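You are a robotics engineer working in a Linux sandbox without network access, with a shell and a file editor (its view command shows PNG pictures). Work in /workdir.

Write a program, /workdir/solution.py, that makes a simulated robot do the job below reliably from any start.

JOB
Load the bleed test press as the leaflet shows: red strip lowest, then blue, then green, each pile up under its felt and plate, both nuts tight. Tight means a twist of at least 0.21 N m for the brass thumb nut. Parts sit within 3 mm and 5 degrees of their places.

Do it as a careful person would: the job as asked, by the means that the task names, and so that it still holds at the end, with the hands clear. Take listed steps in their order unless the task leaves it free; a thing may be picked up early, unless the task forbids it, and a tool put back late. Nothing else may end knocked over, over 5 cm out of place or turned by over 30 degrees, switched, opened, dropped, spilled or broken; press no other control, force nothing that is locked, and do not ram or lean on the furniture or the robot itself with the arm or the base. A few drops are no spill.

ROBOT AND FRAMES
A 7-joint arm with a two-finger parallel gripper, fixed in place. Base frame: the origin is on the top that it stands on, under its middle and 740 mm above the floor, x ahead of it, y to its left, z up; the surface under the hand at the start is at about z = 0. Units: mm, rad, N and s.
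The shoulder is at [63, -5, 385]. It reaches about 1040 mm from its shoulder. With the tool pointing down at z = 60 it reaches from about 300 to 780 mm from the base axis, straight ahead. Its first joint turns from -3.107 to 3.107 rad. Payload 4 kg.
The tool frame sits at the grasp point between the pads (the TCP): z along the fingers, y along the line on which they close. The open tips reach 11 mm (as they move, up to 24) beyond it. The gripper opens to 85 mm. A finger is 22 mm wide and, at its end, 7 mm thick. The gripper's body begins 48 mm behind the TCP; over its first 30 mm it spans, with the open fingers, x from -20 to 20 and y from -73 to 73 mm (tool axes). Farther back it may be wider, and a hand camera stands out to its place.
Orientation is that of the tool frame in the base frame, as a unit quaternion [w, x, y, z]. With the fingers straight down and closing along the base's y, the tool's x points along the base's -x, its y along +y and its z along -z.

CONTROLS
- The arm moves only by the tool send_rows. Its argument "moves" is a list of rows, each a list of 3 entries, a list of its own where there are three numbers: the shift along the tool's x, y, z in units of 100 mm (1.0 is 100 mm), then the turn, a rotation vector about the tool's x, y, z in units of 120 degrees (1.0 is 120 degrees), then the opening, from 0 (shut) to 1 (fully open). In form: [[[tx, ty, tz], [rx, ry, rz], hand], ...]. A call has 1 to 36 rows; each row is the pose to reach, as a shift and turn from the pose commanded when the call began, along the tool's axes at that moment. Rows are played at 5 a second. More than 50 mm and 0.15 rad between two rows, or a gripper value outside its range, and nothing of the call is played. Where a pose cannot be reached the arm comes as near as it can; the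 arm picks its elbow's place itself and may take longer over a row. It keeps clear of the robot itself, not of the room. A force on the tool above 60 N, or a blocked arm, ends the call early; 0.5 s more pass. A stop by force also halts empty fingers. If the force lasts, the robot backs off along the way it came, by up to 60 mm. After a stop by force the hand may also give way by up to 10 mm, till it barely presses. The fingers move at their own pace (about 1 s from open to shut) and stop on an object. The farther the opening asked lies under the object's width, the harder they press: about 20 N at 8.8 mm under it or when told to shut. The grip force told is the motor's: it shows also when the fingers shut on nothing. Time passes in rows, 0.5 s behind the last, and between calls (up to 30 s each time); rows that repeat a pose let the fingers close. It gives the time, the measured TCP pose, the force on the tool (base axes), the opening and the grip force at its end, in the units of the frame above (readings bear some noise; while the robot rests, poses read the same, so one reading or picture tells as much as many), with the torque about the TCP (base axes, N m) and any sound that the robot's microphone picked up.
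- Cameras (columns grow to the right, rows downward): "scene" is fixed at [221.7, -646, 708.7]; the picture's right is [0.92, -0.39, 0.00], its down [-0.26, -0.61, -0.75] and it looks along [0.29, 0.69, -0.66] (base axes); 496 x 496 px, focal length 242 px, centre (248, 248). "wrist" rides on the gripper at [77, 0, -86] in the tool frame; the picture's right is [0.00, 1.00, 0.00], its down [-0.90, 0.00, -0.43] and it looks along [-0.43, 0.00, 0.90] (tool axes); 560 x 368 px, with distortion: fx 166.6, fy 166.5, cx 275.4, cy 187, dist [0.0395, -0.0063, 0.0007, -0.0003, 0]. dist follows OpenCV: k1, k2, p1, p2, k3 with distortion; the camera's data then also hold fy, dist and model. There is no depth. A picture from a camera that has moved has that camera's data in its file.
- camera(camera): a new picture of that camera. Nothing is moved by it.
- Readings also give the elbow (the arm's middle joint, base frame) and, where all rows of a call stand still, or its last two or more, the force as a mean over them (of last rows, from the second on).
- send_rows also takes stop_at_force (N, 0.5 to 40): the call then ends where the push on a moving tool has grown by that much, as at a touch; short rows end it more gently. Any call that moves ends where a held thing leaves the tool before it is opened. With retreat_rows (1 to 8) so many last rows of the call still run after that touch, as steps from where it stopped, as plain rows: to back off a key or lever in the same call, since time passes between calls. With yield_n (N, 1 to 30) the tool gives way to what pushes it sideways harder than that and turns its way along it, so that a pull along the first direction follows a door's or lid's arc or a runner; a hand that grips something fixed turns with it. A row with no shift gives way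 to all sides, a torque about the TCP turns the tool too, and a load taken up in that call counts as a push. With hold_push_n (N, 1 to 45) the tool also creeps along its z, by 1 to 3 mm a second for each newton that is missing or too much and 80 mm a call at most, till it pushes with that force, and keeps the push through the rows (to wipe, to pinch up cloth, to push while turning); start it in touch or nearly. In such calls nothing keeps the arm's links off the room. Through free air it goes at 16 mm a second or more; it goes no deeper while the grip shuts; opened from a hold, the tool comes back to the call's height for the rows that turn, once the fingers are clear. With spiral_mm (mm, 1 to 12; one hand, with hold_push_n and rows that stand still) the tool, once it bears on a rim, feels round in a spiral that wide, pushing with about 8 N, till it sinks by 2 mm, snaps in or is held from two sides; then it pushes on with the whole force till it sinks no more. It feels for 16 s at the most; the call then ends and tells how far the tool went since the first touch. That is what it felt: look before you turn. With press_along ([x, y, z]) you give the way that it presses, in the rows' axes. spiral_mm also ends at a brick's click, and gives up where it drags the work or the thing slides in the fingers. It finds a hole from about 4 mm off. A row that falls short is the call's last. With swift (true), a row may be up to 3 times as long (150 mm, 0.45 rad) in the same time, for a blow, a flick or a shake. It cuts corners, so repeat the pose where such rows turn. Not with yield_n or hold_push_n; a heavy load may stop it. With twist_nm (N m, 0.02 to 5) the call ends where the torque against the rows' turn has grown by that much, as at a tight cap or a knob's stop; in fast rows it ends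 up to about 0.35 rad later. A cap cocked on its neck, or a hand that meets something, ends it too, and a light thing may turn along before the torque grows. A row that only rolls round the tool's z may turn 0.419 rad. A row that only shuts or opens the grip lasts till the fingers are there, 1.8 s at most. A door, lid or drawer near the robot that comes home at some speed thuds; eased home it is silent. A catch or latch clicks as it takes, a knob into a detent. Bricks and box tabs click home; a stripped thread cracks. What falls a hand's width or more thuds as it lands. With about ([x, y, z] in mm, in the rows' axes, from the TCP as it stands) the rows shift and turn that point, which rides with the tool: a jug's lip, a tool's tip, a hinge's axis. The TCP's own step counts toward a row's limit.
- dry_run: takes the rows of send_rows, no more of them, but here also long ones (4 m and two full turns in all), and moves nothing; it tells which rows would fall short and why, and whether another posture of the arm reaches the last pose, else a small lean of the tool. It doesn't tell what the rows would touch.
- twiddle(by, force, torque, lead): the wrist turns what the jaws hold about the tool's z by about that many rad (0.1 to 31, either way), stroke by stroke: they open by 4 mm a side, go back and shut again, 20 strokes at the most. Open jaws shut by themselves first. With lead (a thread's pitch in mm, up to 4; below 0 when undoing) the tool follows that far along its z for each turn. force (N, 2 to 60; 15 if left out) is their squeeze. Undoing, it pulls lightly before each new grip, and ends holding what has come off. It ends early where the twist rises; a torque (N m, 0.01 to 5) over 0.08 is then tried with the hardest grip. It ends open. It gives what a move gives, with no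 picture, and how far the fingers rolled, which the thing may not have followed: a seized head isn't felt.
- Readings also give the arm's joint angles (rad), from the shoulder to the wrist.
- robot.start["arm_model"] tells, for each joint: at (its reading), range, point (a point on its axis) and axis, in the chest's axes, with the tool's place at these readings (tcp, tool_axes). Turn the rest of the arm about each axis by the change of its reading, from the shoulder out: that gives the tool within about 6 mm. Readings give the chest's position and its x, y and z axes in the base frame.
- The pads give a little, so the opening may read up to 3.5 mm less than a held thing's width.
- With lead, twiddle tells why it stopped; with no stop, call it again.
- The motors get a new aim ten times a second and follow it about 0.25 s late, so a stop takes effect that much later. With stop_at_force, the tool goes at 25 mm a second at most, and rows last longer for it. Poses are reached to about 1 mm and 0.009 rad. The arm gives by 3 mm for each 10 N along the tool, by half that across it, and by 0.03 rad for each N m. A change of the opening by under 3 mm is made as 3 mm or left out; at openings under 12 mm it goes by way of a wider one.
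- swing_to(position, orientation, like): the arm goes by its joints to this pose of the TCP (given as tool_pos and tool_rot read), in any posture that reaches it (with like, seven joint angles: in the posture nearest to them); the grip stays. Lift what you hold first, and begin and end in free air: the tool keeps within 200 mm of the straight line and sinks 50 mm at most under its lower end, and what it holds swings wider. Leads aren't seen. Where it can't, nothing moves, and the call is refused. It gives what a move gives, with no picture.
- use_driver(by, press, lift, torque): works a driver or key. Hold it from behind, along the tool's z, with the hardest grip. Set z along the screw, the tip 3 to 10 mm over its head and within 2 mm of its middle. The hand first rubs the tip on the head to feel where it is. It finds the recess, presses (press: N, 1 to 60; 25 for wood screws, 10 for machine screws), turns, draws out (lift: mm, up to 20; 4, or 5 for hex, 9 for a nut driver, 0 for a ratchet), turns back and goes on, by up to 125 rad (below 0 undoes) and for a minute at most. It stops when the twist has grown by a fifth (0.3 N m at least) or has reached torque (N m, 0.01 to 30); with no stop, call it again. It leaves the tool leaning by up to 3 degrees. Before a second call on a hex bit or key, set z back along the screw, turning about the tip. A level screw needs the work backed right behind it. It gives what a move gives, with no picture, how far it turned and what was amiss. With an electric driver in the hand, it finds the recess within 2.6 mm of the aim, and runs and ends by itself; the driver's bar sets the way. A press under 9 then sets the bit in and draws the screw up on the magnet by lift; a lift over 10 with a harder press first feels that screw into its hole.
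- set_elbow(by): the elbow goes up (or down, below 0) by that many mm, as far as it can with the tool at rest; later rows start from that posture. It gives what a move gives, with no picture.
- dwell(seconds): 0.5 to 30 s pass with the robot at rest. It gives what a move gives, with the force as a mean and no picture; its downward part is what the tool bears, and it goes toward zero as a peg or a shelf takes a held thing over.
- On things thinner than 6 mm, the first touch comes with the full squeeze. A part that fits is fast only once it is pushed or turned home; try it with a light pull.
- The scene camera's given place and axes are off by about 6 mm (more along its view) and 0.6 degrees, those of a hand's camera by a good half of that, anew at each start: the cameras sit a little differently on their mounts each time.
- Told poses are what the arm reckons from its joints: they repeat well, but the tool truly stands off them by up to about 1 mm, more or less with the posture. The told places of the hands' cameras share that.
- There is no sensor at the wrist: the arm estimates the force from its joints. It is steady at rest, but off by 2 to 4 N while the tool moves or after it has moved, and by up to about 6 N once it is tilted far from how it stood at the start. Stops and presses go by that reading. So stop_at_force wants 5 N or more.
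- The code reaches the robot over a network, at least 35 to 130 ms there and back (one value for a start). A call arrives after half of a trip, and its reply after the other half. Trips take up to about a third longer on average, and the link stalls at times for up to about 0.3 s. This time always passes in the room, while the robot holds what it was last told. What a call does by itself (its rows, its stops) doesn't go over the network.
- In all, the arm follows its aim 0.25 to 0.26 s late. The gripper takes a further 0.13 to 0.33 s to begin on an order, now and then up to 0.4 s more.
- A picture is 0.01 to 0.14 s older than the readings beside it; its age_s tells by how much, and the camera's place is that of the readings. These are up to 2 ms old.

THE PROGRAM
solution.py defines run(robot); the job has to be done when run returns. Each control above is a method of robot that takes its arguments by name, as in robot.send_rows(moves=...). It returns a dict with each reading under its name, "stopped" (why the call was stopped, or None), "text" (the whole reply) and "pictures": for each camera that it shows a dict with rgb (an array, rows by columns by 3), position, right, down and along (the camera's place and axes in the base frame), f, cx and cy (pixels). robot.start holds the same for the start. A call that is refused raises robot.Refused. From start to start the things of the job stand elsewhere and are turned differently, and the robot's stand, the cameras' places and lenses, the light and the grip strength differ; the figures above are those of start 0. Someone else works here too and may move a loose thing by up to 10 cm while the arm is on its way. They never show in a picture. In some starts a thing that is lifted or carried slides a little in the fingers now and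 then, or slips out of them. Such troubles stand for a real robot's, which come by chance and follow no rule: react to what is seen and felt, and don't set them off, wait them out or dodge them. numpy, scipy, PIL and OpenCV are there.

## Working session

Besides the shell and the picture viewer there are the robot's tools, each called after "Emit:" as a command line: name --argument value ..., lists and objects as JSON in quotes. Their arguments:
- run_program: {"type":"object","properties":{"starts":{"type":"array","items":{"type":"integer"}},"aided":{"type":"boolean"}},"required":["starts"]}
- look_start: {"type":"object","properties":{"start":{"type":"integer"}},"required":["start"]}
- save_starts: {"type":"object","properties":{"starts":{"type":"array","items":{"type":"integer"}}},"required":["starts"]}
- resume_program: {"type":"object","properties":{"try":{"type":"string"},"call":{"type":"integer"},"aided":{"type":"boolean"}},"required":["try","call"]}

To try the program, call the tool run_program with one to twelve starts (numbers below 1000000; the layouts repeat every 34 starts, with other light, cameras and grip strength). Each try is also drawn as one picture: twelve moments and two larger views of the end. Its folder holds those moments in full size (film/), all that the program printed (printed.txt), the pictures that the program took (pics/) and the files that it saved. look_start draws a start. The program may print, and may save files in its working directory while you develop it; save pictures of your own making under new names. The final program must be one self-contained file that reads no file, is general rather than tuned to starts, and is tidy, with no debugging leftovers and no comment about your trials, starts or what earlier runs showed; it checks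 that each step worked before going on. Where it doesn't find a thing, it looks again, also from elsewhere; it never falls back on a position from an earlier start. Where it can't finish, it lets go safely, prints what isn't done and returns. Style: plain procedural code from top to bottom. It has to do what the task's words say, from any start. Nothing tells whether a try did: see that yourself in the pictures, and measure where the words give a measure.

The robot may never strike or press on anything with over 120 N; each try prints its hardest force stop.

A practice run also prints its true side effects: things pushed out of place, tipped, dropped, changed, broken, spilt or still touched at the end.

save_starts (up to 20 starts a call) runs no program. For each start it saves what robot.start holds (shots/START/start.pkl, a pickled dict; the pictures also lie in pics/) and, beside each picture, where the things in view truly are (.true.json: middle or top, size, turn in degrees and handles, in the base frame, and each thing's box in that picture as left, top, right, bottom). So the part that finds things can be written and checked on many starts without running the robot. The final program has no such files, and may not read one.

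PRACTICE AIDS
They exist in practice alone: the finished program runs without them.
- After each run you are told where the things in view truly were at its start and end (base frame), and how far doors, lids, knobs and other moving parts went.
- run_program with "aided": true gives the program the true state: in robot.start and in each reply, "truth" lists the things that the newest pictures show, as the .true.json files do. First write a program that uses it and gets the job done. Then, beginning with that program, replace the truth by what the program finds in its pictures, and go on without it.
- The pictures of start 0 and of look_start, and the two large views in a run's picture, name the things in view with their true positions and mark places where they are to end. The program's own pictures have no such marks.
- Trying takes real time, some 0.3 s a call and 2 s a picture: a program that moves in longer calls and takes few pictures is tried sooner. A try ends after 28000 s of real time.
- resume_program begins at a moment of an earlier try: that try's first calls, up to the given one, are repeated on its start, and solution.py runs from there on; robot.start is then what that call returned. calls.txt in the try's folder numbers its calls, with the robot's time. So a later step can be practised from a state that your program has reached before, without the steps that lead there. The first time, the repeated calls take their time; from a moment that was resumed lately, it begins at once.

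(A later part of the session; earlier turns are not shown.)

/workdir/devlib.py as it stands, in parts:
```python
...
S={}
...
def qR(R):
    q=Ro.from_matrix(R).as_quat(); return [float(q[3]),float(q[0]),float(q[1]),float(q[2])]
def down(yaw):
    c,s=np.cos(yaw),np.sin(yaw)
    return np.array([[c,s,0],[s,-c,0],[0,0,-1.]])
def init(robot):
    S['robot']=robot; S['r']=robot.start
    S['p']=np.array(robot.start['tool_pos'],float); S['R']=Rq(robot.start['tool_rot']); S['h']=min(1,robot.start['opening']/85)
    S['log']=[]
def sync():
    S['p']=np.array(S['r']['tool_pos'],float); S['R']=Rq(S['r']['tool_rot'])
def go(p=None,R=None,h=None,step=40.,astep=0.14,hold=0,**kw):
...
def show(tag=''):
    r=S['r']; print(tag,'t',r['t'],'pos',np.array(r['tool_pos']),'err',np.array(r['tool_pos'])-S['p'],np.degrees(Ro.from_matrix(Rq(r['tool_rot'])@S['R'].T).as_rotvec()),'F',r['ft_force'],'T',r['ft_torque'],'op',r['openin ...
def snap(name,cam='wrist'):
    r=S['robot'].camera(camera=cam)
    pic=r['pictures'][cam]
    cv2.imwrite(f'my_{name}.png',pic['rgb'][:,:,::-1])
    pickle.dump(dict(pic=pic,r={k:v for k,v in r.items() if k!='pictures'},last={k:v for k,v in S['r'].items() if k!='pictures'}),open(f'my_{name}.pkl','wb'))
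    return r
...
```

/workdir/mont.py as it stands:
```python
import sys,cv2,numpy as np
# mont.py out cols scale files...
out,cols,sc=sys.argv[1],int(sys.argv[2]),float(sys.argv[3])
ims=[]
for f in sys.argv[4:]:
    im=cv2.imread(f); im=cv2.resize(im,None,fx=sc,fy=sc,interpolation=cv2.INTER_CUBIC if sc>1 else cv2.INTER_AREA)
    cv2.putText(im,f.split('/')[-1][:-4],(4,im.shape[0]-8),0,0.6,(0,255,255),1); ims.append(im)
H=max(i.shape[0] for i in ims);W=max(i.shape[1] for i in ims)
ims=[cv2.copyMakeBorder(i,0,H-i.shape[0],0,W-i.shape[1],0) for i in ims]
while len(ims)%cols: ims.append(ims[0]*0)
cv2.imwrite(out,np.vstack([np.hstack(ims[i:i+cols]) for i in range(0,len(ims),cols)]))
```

```bash
cd /workdir; cat runs/008_start0/printed.txt | cut -c1-420
```

```text
swing 9.2 t 9.2 pos [430.1 199.9 299.6] err [ 0.1 -0.1 -0.4] [0.23 0.   0.23] F [-0.6, -0.1, -0.3] T [-0.02, 0.0, -0.01] op 85.0 0.1 q [ 0.5   0.38  0.01  1.76 -0.01  1.01 -0.48]
None  [198.1, 68.0, 776.1]
swing 2.7 t 11.9 pos [429.9 200.1 299.5] err [-0.1  0.1 -0.5] [-0.11  0.23 -0.23] F [-0.6, 0.7, 0.5] T [-0.11, -0.08, -0.05] op 85.0 0.1 q [ 0.97  0.42  0.67  1.77 -0.29  1.05 -0.2 ]
None  [165.0, 141.0, 766.8]
swing 2.6 t 14.5 pos [429.9 200.2 300.3] err [-0.1  0.2  0.3] [-0.11  0.11 -0.23] F [-0.5, -1.0, -1.3] T [0.32, -0.02, -0.08] op 85.0 0.0 q [ 0.49  0.38 -0.01  1.75  0.01  1.02 -0.5 ]
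None  [198.9, 68.1, 775.9]
swing 2.0 t 16.5 pos [430.  199.6 159.4] err [ 0.  -0.4 -0.6] [-0.23  0.11 -0.23] F [-0.7, -0.2, 0.1] T [0.11, -0.06, -0.03] op 85.0 0.1 q [ 0.49  0.62 -0.01  1.92  0.01  0.61 -0.5 ]
None  [277.0, 110.1, 727.9]
 t 17.9 pos [429.8  99.8 160.2] err [-0.2 -0.2  0.2] [ 0.    0.   -0.23] F [0.2, 0.5, -1.1] T [0.02, 0.03, 0.0] op 85.0 0.0 q [ 0.24  0.56 -0.02  2.05  0.03  0.53 -0.29]
 t 19.1 pos [429.6 200.2 160.2] err [-0.4  0.2  0.2] [-0.34  0.11 -0.23] F [0.1, -0.1, -0.4] T [0.15, 0.0, -0.12] op 85.0 0.0 q [ 0.5   0.62  0.    1.92  0.01  0.61 -0.51]
 t 20.4 pos [429.4 100.4 160.1] err [-0.6  0.4  0.1] [ 0.11  0.11 -0.23] F [0.5, 0.0, 0.2] T [0.08, 0.09, -0.04] op 85.0 0.1 q [ 0.24  0.56 -0.02  2.05  0.02  0.53 -0.29]
 t 21.6 pos [429.7 200.2 160. ] err [-0.3  0.2  0. ] [-0.34  0.11 -0.23] F [-0.3, -0.3, -0.2] T [0.12, -0.02, 0.04] op 85.0 0.0 q [ 0.5   0.62  0.    1.92  0.    0.61 -0.5 ]
 t 22.8 pos [429.7  99.8 159.9] err [-0.3 -0.2 -0.1] [ 0.11  0.11 -0.23] F [-0.5, 0.2, -0.4] T [-0.03, -0.01, -0.03] op 85.0 0.1 q [ 0.24  0.56 -0.02  2.05  0.02  0.53 -0.28]
 t 24.2 pos [430.1 200.5 159.4] err [ 0.1  0.5 -0.6] [-0.23  0.11 -0.23] F [0.3, 0.8, -0.4] T [0.0, 0.12, 0.07] op 85.0 0.1 q [ 0.5   0.62  0.    1.92  0.    0.61 -0.5 ]
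 t 31.0 pos [430.3 200.2 159.6] err [ 0.3  0.2 -0.4] [-0.11  0.11 -0.23] F [0.4, 0.8, -0.6] T [-0.02, 0.12, 0.08] op 85.0 0.0 q [ 0.5   0.62  0.    1.92  0.    0.61 -0.5 ]
 t 33.9 pos [429.6 200.  159.5] err [-0.4  0.  -0.5] [-0.25 -0.07  0.08] F [-0.1, -0.1, -0.5] T [0.09, 0.08, 0.07] op 85.0 0.1 q [ 0.22  0.66 -0.41  1.92  0.42  0.65  0.61]
 t 36.7 pos [429.9 200.2 160.4] err [-0.1  0.2  0.4] [ 0.    0.   -0.11] F [0.8, -1.0, -0.4] T [0.23, 0.11, 0.07] op 85.0 0.1 q [ 0.5   0.61  0.01  1.93 -0.01  0.6  -0.49]
swing 3.3 t 40.0 pos [699.6 100.5 159.9] err [-0.4  0.5 -0.1] [ 0.    0.11 -0.11] F [0.8, 0.0, -0.3] T [0.0, 0.24, -0.05] op 85.0 0.1 q [ 0.15  1.03  0.    0.96 -0.    1.15 -0.15]
None  [418.2, 50.1, 599.0]
swing 4.3 t 44.3 pos [200.1 250.2 159.8] err [ 0.1  0.2 -0.2] [-0.11  0.    0.  ] F [-0.2, 0.0, -0.8] T [0.08, -0.02, 0.0] op 85.0 0.1 q [ 1.07  0.44  0.02  2.35 -0.03  0.35 -1.03]
None  [151.1, 155.8, 764.9]
 t 45.5 pos [199.5 249.4  59.8] err [-0.5 -0.6 -0.2] [-0.23  0.11 -0.11] F [-0.7, -0.6, 0.0] T [0.12, 0.07, 0.07] op 85.0 0.1 q [ 1.05  0.78 -0.    2.39 -0.04 -0.03 -1.01]
 t 46.8 pos [199.4 249.8 160.1] err [-0.6 -0.2  0.1] [0.11 0.   0.  ] F [-0.5, 0.6, -1.4] T [-0.01, -0.03, -0.07] op 85.0 0.0 q [ 1.08  0.44  0.04  2.36 -0.04  0.35 -1.01]
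swing 3.6 t 50.4 pos [215.1  20.  159.6] err [ 0.1  0.  -0.4] [-0.02 -0.1  -0.11] F [0.6, 0.9, -0.1] T [-0.07, 0.24, 0.01] op 85.0 0.1 q [ 0.04  0.5  -0.04  2.42 -0.02  0.6  -0.06]
None  [263.0, 3.2, 753.9]
 t 51.3 pos [214.7  20.2 119.4] err [-0.3  0.2 -0.6] [-0.13  0.15 -0.09] F [-0.2, 0.9, -0.2] T [0.02, 0.09, 0.15] op 85.0 0.0 q [ 0.05  0.65 -0.03  2.44 -0.02  0.44 -0.06]
 t 52.2 pos [214.1  20.3  79.7] err [-0.9  0.3 -0.3] [-0.13  0.15 -0.09] F [0.7, -0.3, 0.8] T [-0.02, 0.16, -0.14] op 85.0 0.0 q [ 0.05  0.8  -0.03  2.44 -0.02  0.29 -0.05]
 t 53.2 pos [214.5  20.5  39.9] err [-0.5  0.5 -0.1] [-0.13  0.01 -0.09] F [-0.1, 0.3, 0.4] T [0.01, 0.04, 0.04] op 85.0 0.0 q [ 0.05  0.94 -0.03  2.42 -0.02  0.17 -0.05]
every row is in reach
every row is in reach
{'stopped': None, 'text': 'every row is in reach', 'every row is in reach': '', 'pictures': {}}
 t 55.0 pos [214.6  20.  160.3] err [-0.4  0.   0.3] [-0.13 -0.44 -0.09] F [0.0, -0.1, -1.2] T [0.11, 0.13, -0.14] op 85.0 0.0 q [ 0.04  0.5  -0.03  2.42 -0.02  0.59 -0.06]
swing 2.2 t 57.2 pos [430.2 200.7 159.3] err [ 0.2  0.7 -0.7] [0.11 0.11 0.  ] F [-0.4, -0.6, 0.3] T [-0.02, 0.04, 0.08] op 85.0 0.1 q [ 0.48  0.62 -0.02  1.92  0.01  0.6  -0.5 ]
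None  [278.2, 108.0, 728.0]
swing 0.8 t 58.0 pos [429.8 200.  162.3] err [-0.2  0.   0.3] [ 0.23  0.   -0.11] F [-0.2, 0.4, -0.6] T [-0.08, 0.01, 0.02] op 85.0 0.1 q [ 0.48  0.61 -0.02  1.93  0.01  0.61 -0.5 ]
None  [276.1, 105.9, 729.9]
 t 58.9 pos [429.8 200.  162.1] err [-0.5  0.   0.1] [ 0.23  0.   -0.11] F [-0.3, 0.4, -0.7] T [-0.08, 0.0, 0.02] op 85.0 0.0 q [ 0.48  0.61 -0.02  1.93  0.01  0.61 -0.5 ]
 t 59.7 pos [430.9 199.6 161.9] err [ 0.3 -0.4 -0.1] [ 0.23  0.   -0.11] F [-0.4, 0.6, -0.4] T [-0.09, -0.03, 0.0] op 85.0 0.1 q [ 0.47  0.61 -0.02  1.92  0.01  0.61 -0.49]
 t 60.5 pos [430.8 199.6 161.9] err [-0.1 -0.4 -0.1] [ 0.23  0.   -0.11] F [-0.5, 0.5, -0.5] T [-0.07, -0.04, 0.0] op 85.0 0.2 q [ 0.47  0.61 -0.02  1.92  0.01  0.61 -0.49]
 t 61.3 pos [430.8 199.6 161.9] err [-0.4 -0.4 -0.1] [ 0.23  0.   -0.11] F [-0.5, 0.5, -0.4] T [-0.07, -0.05, 0.0] op 85.0 0.0 q [ 0.47  0.61 -0.02  1.92  0.01  0.61 -0.49]
 t 62.2 pos [431.6 199.9 161.8] err [ 0.1 -0.1 -0.2] [ 0.11  0.12 -0.11] F [-0.5, 0.4, -1.2] T [-0.01, 0.02, 0.01] op 85.0 0.0 q [ 0.47  0.61 -0.02  1.92  0.01  0.61 -0.49]
 t 63.0 pos [431.7 200.  162.1] err [-0.1  0.   0.1] [ 0.23  0.   -0.11] F [0.0, 0.5, -1.1] T [-0.02, 0.08, 0.0] op 85.0 0.0 q [ 0.47  0.61 -0.02  1.92  0.01  0.61 -0.49]
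 t 63.8 pos [431.7 200.  162. ] err [-0.4  0.   0. ] [ 0.23  0.   -0.11] F [0.0, 0.6, -1.0] T [-0.03, 0.07, 0.01] op 85.0 0.0 q [ 0.47  0.61 -0.02  1.92  0.01  0.61 -0.49]
 t 64.7 pos [432.5 199.6 162.2] err [ 0.1 -0.4  0.2] [ 0.23  0.   -0.11] F [0.0, 0.0, -0.9] T [0.05, 0.12, -0.02] op 85.0 0.0 q [ 0.47  0.61 -0.02  1.92  0.01  0.61 -0.49]
 t 65.5 pos [432.5 199.6 162.2] err [ 0.1 -0.4  0.2] [ 0.23  0.   -0.23] F [0.1, 0.2, -0.9] T [0.03, 0.15, -0.01] op 85.0 0.2 q [ 0.47  0.61 -0.02  1.92  0.01  0.61 -0.49]
 t 66.3 pos [432.5 199.6 162.2] err [ 0.1 -0.4  0.2] [ 0.23  0.   -0.34] F [0.0, 0.2, -0.8] T [0.03, 0.13, -0.01] op 85.0 0.1 q [ 0.47  0.61 -0.02  1.92  0.01  0.61 -0.49]
 t 67.2 pos [432.5 199.6 162.2] err [ 0.1 -0.4  0.2] [0.23 0.   0.11] F [-0.2, -0.4, -0.7] T [0.11, 0.08, -0.06] op 85.0 0.1 q [ 0.47  0.61 -0.02  1.92  0.02  0.61 -0.48]
 t 68.0 pos [432.4 199.7 162.2] err [-0.  -0.3  0.2] [ 0.23  0.   -0.  ] F [-0.2, -0.2, -0.7] T [0.08, 0.08, -0.06] op 85.0 0.0 q [ 0.47  0.61 -0.02  1.92  0.02  0.61 -0.48]
```

```bash
cd /workdir; cat devlib.py > solution.py; cat >> solution.py <<'E'
def reach(w): return np.interp(w,[0,12.5,28.5,40.6,56.6,68.2,85],[24.1,24.4,23.8,22.5,19.7,16.8,10.9])
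def T(r,name): return [(t['centre'],t['yaw'],t['tilt']) for t in r['truth'] if name in t['name']]
def run(robot):
    init(robot)
    r=robot.swing_to(position=[430,200,200],orientation=qR(down(0)),like=[0.5,0.6,0,1.9,0,0.6,-0.5]); S['r']=r; S['p']=np.array([430,200,200.]); S['R']=down(0)
    PX=np.array([429.3,199.3])
    def fine(p):
        go(p)
        for k in range(3):
            e=np.array(S['r']['tool_pos'])-p
            if np.hypot(*e[:2])<0.35: break
            go(S['p']-e*[1,1,0])
    def job(name,c,yaw,w,ztip,zplace,tilt=0,posts=False):
        Rt=Ro.from_rotvec([0,np.radians(tilt),0]).as_matrix()@down(0)
        R=Ro.from_rotvec([0,0,np.radians(yaw)]).as_matrix()@Rt
        tip=np.array([*c,ztip]); p=tip-R[:,2]*reach(w-1)
        go(p+[0,0,150],R,h=(w+16)/85); go(p+[0,0,35]); snap(name+'_hover'); fine(p); show(name+' down')
        go(h=(w-9)/85,hold=4); show('grip')
        go(p+[0,0,30],step=15); snap(name+'_lift'); go(p+[0,0,150]); 
        q=np.array([*PX,118 if posts else 125])-Rt[:,2]*reach(w-1)
        go(q+[0,0,20],Rt); fine(q); show('above'); r=snap(name+'_above'); print(T(r,name[:-1]))
        q[2]+=zplace-(118 if posts else 125)
        if posts: go([*S['p'][:2],S['p'][2]-20],step=2,stop_at_force=8); show('entry')
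        go([*S['p'][:2],q[2]+3],step=5,stop_at_force=10); show('slide')
        go([*S['p'][:2],q[2]-3],step=1,stop_at_force=5); show('seat'); print('expected',q[2])
        go(h=(w+10)/85,hold=3); go([*S['p'][:2],170]); r=snap(name+'_done'); print(T(r,name[:-1]))
    job('red0',(623.5,145.5),-11,40,19,20)
    job('felt0',(730.5,45.5),-11,40,16.5,29)
    job('plate0',(155.5,327.4),21,56,13,29,posts=True)
    job('blue0',(638.5,222.5),-11,40,19,40)
    job('felt1',(745.5,122.5),-11,40,16.5,49,-5)
    job('plate1',(187.5,243.35),21,56,13,49,posts=True)
    job('green0',(609.5,69.5),-11,40,19,60)
    job('felt2',(760.5,199.5),-11,40,16.5,69,-10)
    job('plate2',(219.6,159.3),21,56,14,70,10,posts=True)
    job('bar0',(397.6,329.7),-9,14,12,90,posts=True)
    print('END')
E
sed -i 's/118 if posts else 125/(128 if "bar" in name else 112) if posts else 125/g' solution.py
```

```text
(no output)
```

Emit:
run_program --starts '[0]' --aided true

```text
start 0: the program ran to its end; ended at 266 s after 202 calls; force stops 0; side effects: none; picture: runs/009_start0/film.png
truly, at the start (base frame, mm): red carpet strip middle [624.0, 146.0, 23.0], turned -11.0 degrees; white felt pad middle [731.0, 46.0, 19.0], turned -11.0 degrees; clear press plate middle [220.0, 160.0, 20.0], turned 21.0 degrees; blue carpet strip middle [639.0, 223.0, 23.0], turned -11.0 degrees; white felt pad middle [746.0, 123.0, 19.0], turned -11.0 degrees; clear press plate middle [188.0, 244.0, 20.0], turned 21.0 degrees; green carpet strip middle [610.0, 70.0, 23.0], turned -11.0 degrees; white felt pad middle [761.0, 200.0, 19.0], turned -11.0 degrees; clear press plate middle [156.0, 328.0, 20.0], turned 21.0 degrees; blue pressure bar middle [398.0, 330.0, 13.0], turned -9.0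 degrees; brass thumb nut middle [350.0, 113.0, 8.0], turned 126.0 degrees; brass thumb nut middle [351.0, -50.0, 8.0], turned 64.0 degrees; leaflet middle [473.0, 505.0, 133.0], turned 3.0 degrees; bleed test press middle [430.0, 200.0, 55.0], turned 0.0 degrees; plate board middle [188.0, 244.0, 9.0], turned 21.0 degrees; specimen board middle [685.0, 135.0, 9.0], turned -11.0 degrees
truly, at the end (base frame, mm): red carpet strip middle [431.0, 200.0, 23.0], turned 0.0 degrees; clear press plate middle [430.0, 199.0, 75.0], turned 0.0 degrees; blue carpet strip middle [430.0, 201.0, 43.0], turned 0.0 degrees; clear press plate middle [431.0, 199.0, 55.0], turned 0.0 degrees; green carpet strip middle [430.0, 199.0, 63.0], turned 0.0 degrees; clear press plate middle [430.0, 200.0, 35.0], turned 0.0 degrees; blue pressure bar middle [430.0, 199.0, 90.0], turned 0.0 degrees; brass thumb nut middle [350.0, 113.0, 8.0], turned 126.0 degrees; brass thumb nut middle [351.0, -50.0, 8.0], turned 64.0 degrees; bleed test press middle [430.0, 200.0, 55.0], turned 0.0 degrees; plate board middle [188.0, 244.0, 9.0], turned 21.0 degrees; specimen board middle [685.0, 135.0, 9.0], turned -11.0 degrees; leaflet middle [473.0, 505.0, 133.0], turned 3.0 degrees
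65  0.9  -0.07  2.4  -0.01  0.01 -0.31]
above t 230.7 pos [432.5 199.1 131.5] err [-1.34 -0.6  -0.18] [ 0.01 -0.02  0.11] F [0.4, -0.1, -1.6] T [-0.03, 0.16, -0.03] op 56.2 19.7 q [ 0.44  0.75  0.01  1.77 -0.11  0.78 -0.35]
[([430.0, 199.0, 117.0], 0.0, 0), ([431.0, 199.0, 55.0], 0.0, 0), ([430.0, 200.0, 35.0], 0.0, 0), ([188.0, 244.0, 9.0], 21.0, 0)]
entry t 233.4 pos [432.4 199.4 111.3] err [-1.44 -0.3  -0.38] [ 0.01 -0.02  0.11] F [0.6, 0.4, 0.5] T [-0.08, 0.03, 0.15] op 56.2 19.7 q [ 0.44  0.79  0.01  1.77 -0.12  0.73 -0.34]
slide t 234.9 pos [432.3 199.1  92.2] err [-1.54 -0.6  -0.48] [ 0.01 -0.02  0.11] F [0.8, 0.7, -1.4] T [-0.07, 0.2, 0.05] op 56.2 19.5 q [ 0.44  0.83  0.    1.78 -0.12  0.69 -0.34]
STOP stopped in row 5: the force on the tool changed by as much as was asked; the commanded pose now lies on the row's line, as far along as the tool got
seat t 236.4 pos [432.4 199.2  91.4] err [0. 0. 0.] [0. 0. 0.] F [0.1, 0.2, -1.3] T [-0.03, 0.16, 0.04] op 56.2 19.7 q [ 0.44  0.83  0.01  1.78 -0.12  0.69 -0.34]
expected 89.67645890518392
[([430.0, 199.0, 76.0], 0.0, 2), ([431.0, 199.0, 55.0], 0.0, 0), ([430.0, 200.0, 35.0], 0.0, 0), ([188.0, 244.0, 9.0], 21.0, 0)]
bar0 down t 246.4 pos [397.7 329.8  35.9] err [ 0.7  -0.1  -0.48] [-0.   0.   0.4] F [0.5, 0.2, -1.1] T [-0.02, 0.13, -0.03] op 30.0 0.1 q [ 0.82  0.94  0.07  1.77 -0.14  0.43 -0.8 ]
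grip t 248.6 pos [397.7 329.8  35.9] err [ 0.7  -0.1  -0.48] [-0.01 -0.11 -0.06] F [0.2, -0.7, 1.0] T [0.05, 0.32, 0.0] op 14.0 18.1 q [ 0.82  0.94  0.07  1.77 -0.14  0.43 -0.81]
above t 257.0 pos [429.9 199.1 152.5] err [1.2  0.3  0.12] [ 0.   -0.11  0.23] F [-0.2, 0.5, -2.7] T [-0.05, 0.01, 0.02] op 14.0 18.6 q [ 0.53  0.63  0.05  1.93 -0.05  0.58 -0.44]
[([430.0, 199.0, 130.0], 0.0, 0)]
entry t 259.8 pos [429.9 199.3 132.6] err [1.2  0.5  0.22] [ 0.   -0.11  0.23] F [0.1, 0.5, -1.7] T [-0.01, 0.16, 0.06] op 14.0 18.5 q [ 0.53  0.67  0.05  1.94 -0.06  0.53 -0.43]
slide t 261.0 pos [430.1 199.2 117.4] err [1.4  0.4  0.02] [ 0.   -0.11  0.23] F [-0.2, 0.6, -1.7] T [-0.06, 0.11, -0.03] op 14.0 18.2 q [ 0.52  0.7   0.04  1.95 -0.06  0.49 -0.43]
STOP stopped in row 6: the force on the tool changed by as much as was asked; the commanded pose now lies on the row's line, as far along as the tool got
seat t 263.0 pos [430.1 199.  114.3] err [0. 0. 0.] [0. 0. 0.] F [0.2, 0.6, -1.5] T [-0.11, -0.02, -0.05] op 14.0 18.1 q [ 0.52  0.71  0.04  1.95 -0.06  0.48 -0.43]
expected 114.38125
[([430.0, 199.0, 90.0], 0.0, 0)]
END
```

```bash
cd /workdir; cat runs/009_start0/printed.txt | sed 's/; the commanded pose now.*//' | cut -c1-175
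```

```text
red0 down t 16.4 pos [623.  146.3  41.8] err [0.1  0.4  0.13] [0.01 0.11 0.33] F [-0.7, 0.1, -0.5] T [0.11, -0.14, -0.07] op 56.6 0.0 q [ 0.28  1.08  0.06  1.33 -0.07  0.74 -0
grip t 18.6 pos [623.1 146.2  41.9] err [0.2  0.3  0.23] [ 0.01  0.11 -0.25] F [-1.0, 0.0, -0.8] T [0.13, -0.15, -0.11] op 40.2 19.4 q [ 0.28  1.08  0.06  1.33 -0.08  0.74 -0.
above t 26.1 pos [429.6 199.2 147.7] err [ 0.2  -0.2   0.03] [ 0.34 -0.   -0.11] F [-0.6, -0.2, 1.2] T [0.06, -0.03, 0.1] op 40.2 18.9 q [ 0.5   0.64  0.02  1.94 -0.03  0.56 -
[([431.0, 199.0, 129.0], 0.0, 0)]
slide t 31.1 pos [429.2 199.5  45.3] err [-0.2   0.1  -0.37] [ 0.34 -0.   -0.11] F [-0.1, -0.5, -1.0] T [0.1, 0.01, 0.06] op 40.2 19.4 q [ 0.5   0.88  0.01  1.96 -0.04  0.31 -
STOP stopped in row 6: the force on the tool changed by as much as was asked
seat t 33.0 pos [429.3 199.8  42.7] err [0. 0. 0.] [0. 0. 0.] F [-0.3, -0.2, 0.0] T [0.08, 0.03, 0.11] op 40.2 19.6 q [ 0.49  0.88  0.01  1.95 -0.04  0.3  -0.46]
expected 42.67190082644629
[([431.0, 200.0, 24.0], 0.0, 0)]
felt0 down t 45.4 pos [730.9  45.4  40.7] err [ 0.6  -0.5   1.53] [-0.25 -0.21 -0.14] F [0.0, 0.5, 0.0] T [-0.13, 0.0, -0.03] op 56.2 0.0 q [ 0.09  1.26  0.07  0.84 -0.07  1.0
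grip t 47.6 pos [730.7  45.8  40.7] err [ 0.4  -0.1   1.53] [-0.25 -0.21 -0.14] F [-0.6, 0.8, 0.7] T [-0.14, -0.12, 0.02] op 40.2 15.7 q [ 0.09  1.26  0.07  0.85 -0.07  1.03 -
above t 53.7 pos [429.2 199.1 146.9] err [-0.1  -0.2  -0.77] [-0.46 -0.11  0.11] F [-0.6, 0.6, -0.2] T [-0.04, 0.0, 0.01] op 40.2 16.2 q [ 0.52  0.64  0.03  1.94 -0.02  0.57 -
[([430.0, 199.0, 126.0], 0.0, 0), ([746.0, 123.0, 19.0], -11.0, 0), ([761.0, 200.0, 19.0], -11.0, 0)]
slide t 58.3 pos [429.8 199.   54.4] err [ 0.5  -0.3  -0.27] [-0.46 -0.11 -0.  ] F [-0.3, -0.3, -0.1] T [0.04, 0.14, 0.03] op 40.2 15.9 q [ 0.51  0.85  0.02  1.95 -0.03  0.34 
STOP stopped in row 5: the force on the tool changed by as much as was asked
seat t 60.0 pos [429.7 198.6  52.7] err [0. 0. 0.] [0. 0. 0.] F [-1.3, -0.8, 0.6] T [0.18, -0.04, 0.04] op 40.2 15.9 q [ 0.51  0.86  0.02  1.96 -0.03  0.33 -0.47]
expected 51.67190082644629
[([430.0, 199.0, 31.0], 0.0, 0), ([746.0, 123.0, 19.0], -11.0, 0), ([761.0, 200.0, 19.0], -11.0, 0)]
plate0 down t 68.5 pos [155.5 327.6  33.4] err [0.   0.2  0.42] [ 0.18  0.27 -0.13] F [-0.4, 0.4, -0.2] T [-0.04, 0.01, 0.02] op 72.5 0.1 q [ 1.27  0.87 -0.01  2.21  0.03  0.0
grip t 70.8 pos [155.3 327.2  33.8] err [-0.2  -0.2   0.82] [ 0.18  0.27 -0.13] F [-0.6, -0.5, -0.4] T [0.12, 0.04, 0.05] op 56.2 19.4 q [ 1.27  0.87 -0.01  2.21  0.03  0.06 -
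above t 76.8 pos [429.4 199.6 131.6] err [ 0.1   0.3  -0.38] [0.11 0.11 0.11] F [0.3, 0.7, 0.2] T [-0.13, 0.06, -0.05] op 56.2 19.2 q [ 0.51  0.67  0.03  1.94 -0.04  0.53 -0.4
[([220.0, 160.0, 20.0], 21.0, 0), ([188.0, 244.0, 20.0], 21.0, 0), ([430.0, 199.0, 118.0], 0.0, 0), ([188.0, 244.0, 9.0], 21.0, 0)]
entry t 79.6 pos [428.9 199.4 112. ] err [-0.4   0.1   0.02] [0.11 0.11 0.  ] F [0.9, 0.0, -0.6] T [0.11, 0.14, -0.01] op 56.2 19.4 q [ 0.51  0.72  0.02  1.95 -0.04  0.47 -0.4
slide t 82.7 pos [429.1 199.9  51.7] err [-0.2   0.6  -0.28] [0.11 0.11 0.11] F [0.7, 0.5, -2.0] T [-0.09, 0.03, -0.02] op 56.2 19.7 q [ 0.5   0.86  0.02  1.96 -0.04  0.33 -0.
STOP stopped in row 6: the force on the tool changed by as much as was asked
seat t 84.5 pos [429.3 200.1  49.7] err [0. 0. 0.] [0. 0. 0.] F [0.4, 0.1, 0.0] T [-0.02, -0.02, 0.02] op 56.2 19.6 q [ 0.5   0.87  0.02  1.95 -0.05  0.32 -0.45]
expected 48.97999999999999
[([220.0, 160.0, 20.0], 21.0, 0), ([188.0, 244.0, 20.0], 21.0, 0), ([430.0, 200.0, 35.0], 0.0, 0), ([188.0, 244.0, 9.0], 21.0, 0)]
blue0 down t 94.9 pos [639.1 222.9  41. ] err [ 0.3   0.   -0.67] [-0.22  0.14  0.33] F [0.0, 0.6, -0.6] T [-0.06, 0.01, -0.04] op 56.2 0.0 q [ 0.41  1.15  0.08  1.14 -0.1   0
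grip t 97.2 pos [638.8 222.5  41.1] err [ 0.   -0.4  -0.57] [-0.22  0.14 -0.25] F [0.3, 0.6, 0.0] T [-0.08, -0.02, -0.02] op 40.2 16.5 q [ 0.41  1.15  0.09  1.14 -0.1   0.86 -
above t 103.6 pos [429.3 199.6 147.1] err [-0.3  -0.6  -0.57] [ 0.11  0.11 -0.  ] F [0.2, -0.5, -1.3] T [0.09, 0.11, -0.07] op 40.2 16.1 q [ 0.51  0.64  0.03  1.94 -0.04  0.57
[([429.0, 200.0, 129.0], 0.0, 0), ([398.0, 330.0, 13.0], -9.0, 0)]
slide t 107.8 pos [430.  200.1  65. ] err [ 0.4  -0.1  -0.67] [ 0.11  0.11 -0.  ] F [-0.1, 0.4, 0.7] T [-0.1, -0.09, 0.06] op 40.2 16.7 q [ 0.5   0.83  0.02  1.95 -0.05  0.36 
seat t 109.7 pos [430.1 200.3  61.7] err [0.5  0.1  2.03] [ 0.11  0.11 -0.  ] F [-0.5, 1.2, 3.9] T [-0.35, -0.12, 0.1] op 40.2 16.2 q [ 0.51  0.84  0.02  1.95 -0.05  0.35 -0.4
expected 62.67190082644629
[([430.0, 200.0, 43.0], 0.0, 0), ([398.0, 330.0, 13.0], -9.0, 0)]
felt1 down t 120.4 pos [743.9 123.6  38.8] err [ 0.36  0.09 -0.29] [ 0.15  0.03 -0.14] F [-1.0, 1.3, -0.8] T [-0.17, -0.21, -0.06] op 56.2 0.1 q [ 0.23  1.26  0.1   0.85 -0.08
grip t 122.7 pos [743.8 123.6  38.6] err [ 0.26  0.09 -0.49] [ 0.15  0.03 -0.14] F [-0.8, 1.4, -0.7] T [-0.19, -0.19, -0.06] op 40.2 15.9 q [ 0.23  1.26  0.1   0.86 -0.08  0.9
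above t 128.7 pos [427.4 199.  147.7] err [ 0.08 -0.3   0.11] [ 0.   -0.04 -0.11] F [-0.6, -0.6, -0.1] T [0.01, -0.06, -0.12] op 40.2 15.8 q [ 0.58  0.61  0.08  2.02 -0.    0.
[([430.0, 199.0, 31.0], 0.0, 0), ([430.0, 199.0, 128.0], 0.0, 0), ([761.0, 200.0, 19.0], -11.0, 0)]
slide t 132.5 pos [427.6 199.5  73.5] err [ 0.28  0.2  -1.09] [-0.11  0.07 -0.12] F [-0.1, 0.0, 0.3] T [-0.09, -0.03, -0.04] op 40.2 15.9 q [ 0.57  0.79  0.07  2.04 -0.02  0.2
STOP stopped in row 6: the force on the tool changed by as much as was asked
seat t 134.6 pos [427.8 199.5  71.5] err [0. 0. 0.] [0. 0. 0.] F [-0.6, -0.5, 2.1] T [0.03, -0.11, -0.03] op 40.2 16.0 q [ 0.57  0.79  0.07  2.04 -0.02  0.23 -0.52]
expected 71.58562739896766
[([431.0, 199.0, 31.0], 0.0, 0), ([430.0, 201.0, 51.0], 0.0, 0), ([761.0, 200.0, 19.0], -11.0, 0)]
plate1 down t 144.7 pos [187.  243.6  32.1] err [-0.8  -1.1  -0.88] [-0.07 -0.25  0.32] F [0.4, 0.2, -0.6] T [0.03, -0.03, -0.12] op 72.5 0.1 q [ 1.1   0.88  0.01  2.42  0.03 
grip t 146.7 pos [187.  243.6  32.2] err [-0.8  -1.1  -0.78] [ 0.06 -0.34  0.32] F [0.4, 0.2, -0.3] T [0.03, -0.03, -0.11] op 56.2 20.0 q [ 1.1   0.88  0.01  2.42  0.03 -0.16 
above t 155.3 pos [429.4 199.5 131.3] err [ 0.2  -0.1  -0.68] [ 0.11 -0.23  0.11] F [1.6, 0.1, -1.4] T [-0.12, 0.16, 0.05] op 56.2 19.5 q [ 0.53  0.67  0.05  1.95 -0.06  0.52 
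[([220.0, 160.0, 20.0], 21.0, 0), ([431.0, 200.0, 119.0], 0.0, 0), ([430.0, 200.0, 35.0], 0.0, 0), ([188.0, 244.0, 9.0], 21.0, 0)]
entry t 158.1 pos [429.3 199.2 110.6] err [ 0.1  -0.4  -1.38] [ 0.11 -0.11  0.11] F [-0.9, 0.1, -1.0] T [-0.15, -0.04, 0.08] op 56.2 20.0 q [ 0.52  0.72  0.04  1.96 -0.07  0.4
slide t 160.4 pos [429.1 199.4  71.3] err [-0.1  -0.2  -0.68] [ 0.11 -0.11  0.11] F [-0.3, -0.6, 0.3] T [0.12, 0.08, 0.0] op 56.2 19.3 q [ 0.52  0.81  0.04  1.96 -0.07  0.37 -
STOP stopped in row 7: the force on the tool changed by as much as was asked
seat t 162.7 pos [429.4 199.3  67.6] err [0. 0. 0.] [0. 0. 0.] F [0.6, -0.2, 1.8] T [0.14, 0.11, -0.07] op 56.2 19.4 q [ 0.52  0.82  0.04  1.96 -0.07  0.36 -0.42]
expected 68.97999999999999
[([220.0, 160.0, 20.0], 21.0, 0), ([431.0, 199.0, 55.0], 0.0, 0), ([430.0, 200.0, 35.0], 0.0, 0), ([188.0, 244.0, 9.0], 21.0, 0)]
green0 down t 170.9 pos [609.5  69.3  40.9] err [ 0.   -0.2  -0.77] [ 0.02  0.23 -0.02] F [-0.7, -0.3, -0.7] T [0.06, -0.1, -0.08] op 56.2 0.0 q [ 0.17  1.03  0.08  1.45 -0.11
grip t 173.2 pos [608.6  69.3  40.4] err [-0.9  -0.2  -1.27] [ 0.02  0.23 -0.02] F [-0.4, 0.6, -0.3] T [-0.04, -0.08, -0.07] op 40.2 16.6 q [ 0.17  1.04  0.08  1.45 -0.11  0.6
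above t 182.1 pos [430.  199.8 147. ] err [ 0.4   0.2  -0.67] [-0.23  0.34  0.23] F [0.6, -0.3, -1.0] T [0.09, 0.13, -0.01] op 40.2 16.3 q [ 0.53  0.64  0.05  1.93 -0.05  0.58
[([431.0, 200.0, 129.0], 0.0, 1)]
slide t 185.4 pos [429.4 199.5  85.1] err [-0.2  -0.1  -0.57] [-0.23  0.46  0.23] F [0.0, 0.0, 0.9] T [-0.01, 0.09, 0.0] op 40.2 16.1 q [ 0.52  0.78  0.04  1.95 -0.06  0.42 -0
seat t 187.3 pos [429.7 199.8  80.8] err [0.1  0.2  1.13] [-0.11  0.34  0.23] F [-0.3, 1.2, 1.9] T [-0.17, -0.01, -0.06] op 40.2 16.7 q [ 0.52  0.79  0.04  1.95 -0.07  0.41 -0
expected 82.67190082644629
[([431.0, 199.0, 63.0], 0.0, 0)]
felt2 down t 197.9 pos [757.  200.2  37.6] err [-0.44  0.5  -1.23] [-0.05  0.32  0.05] F [-1.1, -0.3, -1.9] T [0.02, -0.15, -0.01] op 56.2 0.2 q [ 0.36  1.3   0.15  0.79 -0.07
grip t 200.1 pos [757.  200.2  37.6] err [-0.44  0.5  -1.23] [-0.05  0.32  0.05] F [-1.2, -0.3, -1.7] T [0.04, -0.15, 0.0] op 40.2 16.4 q [ 0.36  1.3   0.15  0.79 -0.07  0.91 
above t 208.8 pos [425.  199.8 146.6] err [-0.05  0.6  -0.73] [-0.08  0.24 -0.35] F [-0.9, 0.2, -0.7] T [-0.06, -0.11, 0.0] op 40.2 15.1 q [ 0.68  0.59  0.15  2.1   0.02  0.31
[([431.0, 199.0, 31.0], 0.0, 0), ([430.0, 201.0, 51.0], 0.0, 0), ([429.0, 200.0, 128.0], 0.0, 0)]
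slide t 211.8 pos [424.5 199.4  94. ] err [-0.55  0.2  -0.33] [-0.08  0.24 -0.35] F [0.4, 0.1, -0.5] T [0.02, 0.14, 0.1] op 40.2 15.4 q [ 0.67  0.73  0.14  2.12  0.01  0.15 -0
STOP stopped in row 6: the force on the tool changed by as much as was asked
seat t 213.6 pos [425.1 199.9  91.1] err [0. 0. 0.] [0. 0. 0.] F [-0.2, 0.7, 0.2] T [-0.03, 0.02, 0.02] op 40.2 15.9 q [ 0.66  0.73  0.14  2.12  0.01  0.15 -0.58]
expected 91.32746370940819
[([431.0, 199.0, 31.0], 0.0, 0), ([430.0, 201.0, 51.0], 0.0, 0), ([428.0, 199.0, 70.0], 0.0, 0)]
plate2 down t 221.6 pos [222.6 160.4  33.4] err [-0.68 -1.29 -0.28] [-0.13  0.02  0.07] F [-0.3, 0.8, 0.2] T [-0.01, -0.12, 0.12] op 72.5 0.0 q [ 0.65  0.9  -0.07  2.4  -0.01 
grip t 223.8 pos [222.7 160.3  33.5] err [-0.58 -1.39 -0.18] [-0.13  0.02  0.07] F [-0.1, 0.7, 0.5] T [-0.01, -0.09, 0.11] op 56.2 19.4 q [ 0.65  0.9  -0.07  2.4  -0.01  0.01 
above t 230.7 pos [432.5 199.1 131.5] err [-1.34 -0.6  -0.18] [ 0.01 -0.02  0.11] F [0.4, -0.1, -1.6] T [-0.03, 0.16, -0.03] op 56.2 19.7 q [ 0.44  0.75  0.01  1.77 -0.11  0.7
[([430.0, 199.0, 117.0], 0.0, 0), ([431.0, 199.0, 55.0], 0.0, 0), ([430.0, 200.0, 35.0], 0.0, 0), ([188.0, 244.0, 9.0], 21.0, 0)]
entry t 233.4 pos [432.4 199.4 111.3] err [-1.44 -0.3  -0.38] [ 0.01 -0.02  0.11] F [0.6, 0.4, 0.5] T [-0.08, 0.03, 0.15] op 56.2 19.7 q [ 0.44  0.79  0.01  1.77 -0.12  0.73 -
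slide t 234.9 pos [432.3 199.1  92.2] err [-1.54 -0.6  -0.48] [ 0.01 -0.02  0.11] F [0.8, 0.7, -1.4] T [-0.07, 0.2, 0.05] op 56.2 19.5 q [ 0.44  0.83  0.    1.78 -0.12  0.69 -
STOP stopped in row 5: the force on the tool changed by as much as was asked
seat t 236.4 pos [432.4 199.2  91.4] err [0. 0. 0.] [0. 0. 0.] F [0.1, 0.2, -1.3] T [-0.03, 0.16, 0.04] op 56.2 19.7 q [ 0.44  0.83  0.01  1.78 -0.12  0.69 -0.34]
expected 89.67645890518392
[([430.0, 199.0, 76.0], 0.0, 2), ([431.0, 199.0, 55.0], 0.0, 0), ([430.0, 200.0, 35.0], 0.0, 0), ([188.0, 244.0, 9.0], 21.0, 0)]
bar0 down t 246.4 pos [397.7 329.8  35.9] err [ 0.7  -0.1  -0.48] [-0.   0.   0.4] F [0.5, 0.2, -1.1] T [-0.02, 0.13, -0.03] op 30.0 0.1 q [ 0.82  0.94  0.07  1.77 -0.14  0.43
grip t 248.6 pos [397.7 329.8  35.9] err [ 0.7  -0.1  -0.48] [-0.01 -0.11 -0.06] F [0.2, -0.7, 1.0] T [0.05, 0.32, 0.0] op 14.0 18.1 q [ 0.82  0.94  0.07  1.77 -0.14  0.43 -0.
above t 257.0 pos [429.9 199.1 152.5] err [1.2  0.3  0.12] [ 0.   -0.11  0.23] F [-0.2, 0.5, -2.7] T [-0.05, 0.01, 0.02] op 14.0 18.6 q [ 0.53  0.63  0.05  1.93 -0.05  0.58 -0
[([430.0, 199.0, 130.0], 0.0, 0)]
entry t 259.8 pos [429.9 199.3 132.6] err [1.2  0.5  0.22] [ 0.   -0.11  0.23] F [0.1, 0.5, -1.7] T [-0.01, 0.16, 0.06] op 14.0 18.5 q [ 0.53  0.67  0.05  1.94 -0.06  0.53 -0.
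slide t 261.0 pos [430.1 199.2 117.4] err [1.4  0.4  0.02] [ 0.   -0.11  0.23] F [-0.2, 0.6, -1.7] T [-0.06, 0.11, -0.03] op 14.0 18.2 q [ 0.52  0.7   0.04  1.95 -0.06  0.49 -
STOP stopped in row 6: the force on the tool changed by as much as was asked
seat t 263.0 pos [430.1 199.  114.3] err [0. 0. 0.] [0. 0. 0.] F [0.2, 0.6, -1.5] T [-0.11, -0.02, -0.05] op 14.0 18.1 q [ 0.52  0.71  0.04  1.95 -0.06  0.48 -0.43]
expected 114.38125
[([430.0, 199.0, 90.0], 0.0, 0)]
END
```

```bash
cd /workdir/runs/009_start0; python3 ../../mont.py ../../pics/a.png 4 0.9 $(for n in red0 felt0 plate0 felt1 plate2 bar0; do for k in hover lift above done; do echo my_${n}_$k.png; done; done); tail -3 calls.txt; cd ../..; cat devlib.py > solution.py; cat >> solution.py <<'E'
def reach(w): return np.interp(w,[0,12.5,28.5,40.6,56.6,68.2,85],[24.1,24.4,23.8,22.5,19.7,16.8,10.9])
def T(r,name): return [(t['centre'],t['yaw'],t['tilt']) for t in r['truth'] if name in t['name']]
def txt(r): return r['text'].split('chest axes')[0].split('elbow')[1][:900]+'|'+r['text'].split('chest axes')[1][60:]
def run(robot):
    r=robot.dwell(seconds=0.5); robot.start=r
    init(robot)
    go(R=down(0))
    PX=np.array([429.3,199.3])
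    def fine(p):
        go(p)
        for k in range(3):
            e=np.array(S['r']['tool_pos'])-p
            if np.hypot(*e[:2])<0.35: break
            go(S['p']-e*[1,1,0])
    p=np.array([349.4,112.3,7+23.8])
    go(p+[0,0,140],h=48/85); go(p+[0,0,35]); snap('nut_hover'); fine(p); go(h=0,hold=4); show('grip')
    go(p+[0,0,30]); snap('nut_lift'); go(p+[0,0,130])
    q=np.array([PX[0]+58,PX[1],110+7+23.8])
    go(q+[0,0,20]); fine(q+[0,0,5]); r=snap('nut_above'); print(T(r,'nut'))
    go([*S['p'][:2],q[2]-20],step=1,stop_at_force=6); show('entry'); print(q[2]); r=snap('nut_on'); print(T(r,'nut'))
    for k in range(2):
        r=robot.twiddle(by=6.28,lead=1.25); S['r']=r; sync(); show('tw'); print(r['stopped'],txt(r)); r=snap(f'tw{k}'); print(T(r,'nut'))
    r=robot.twiddle(by=31,lead=1.25,torque=0.3); S['r']=r; sync(); show('tw'); print(r['stopped'],txt(r)); r=snap(f'tw3'); print(T(r,'nut'))
E
```

```text
200 265.0 s send_rows
201 266.1 s send_rows
202 266.2 s camera
```

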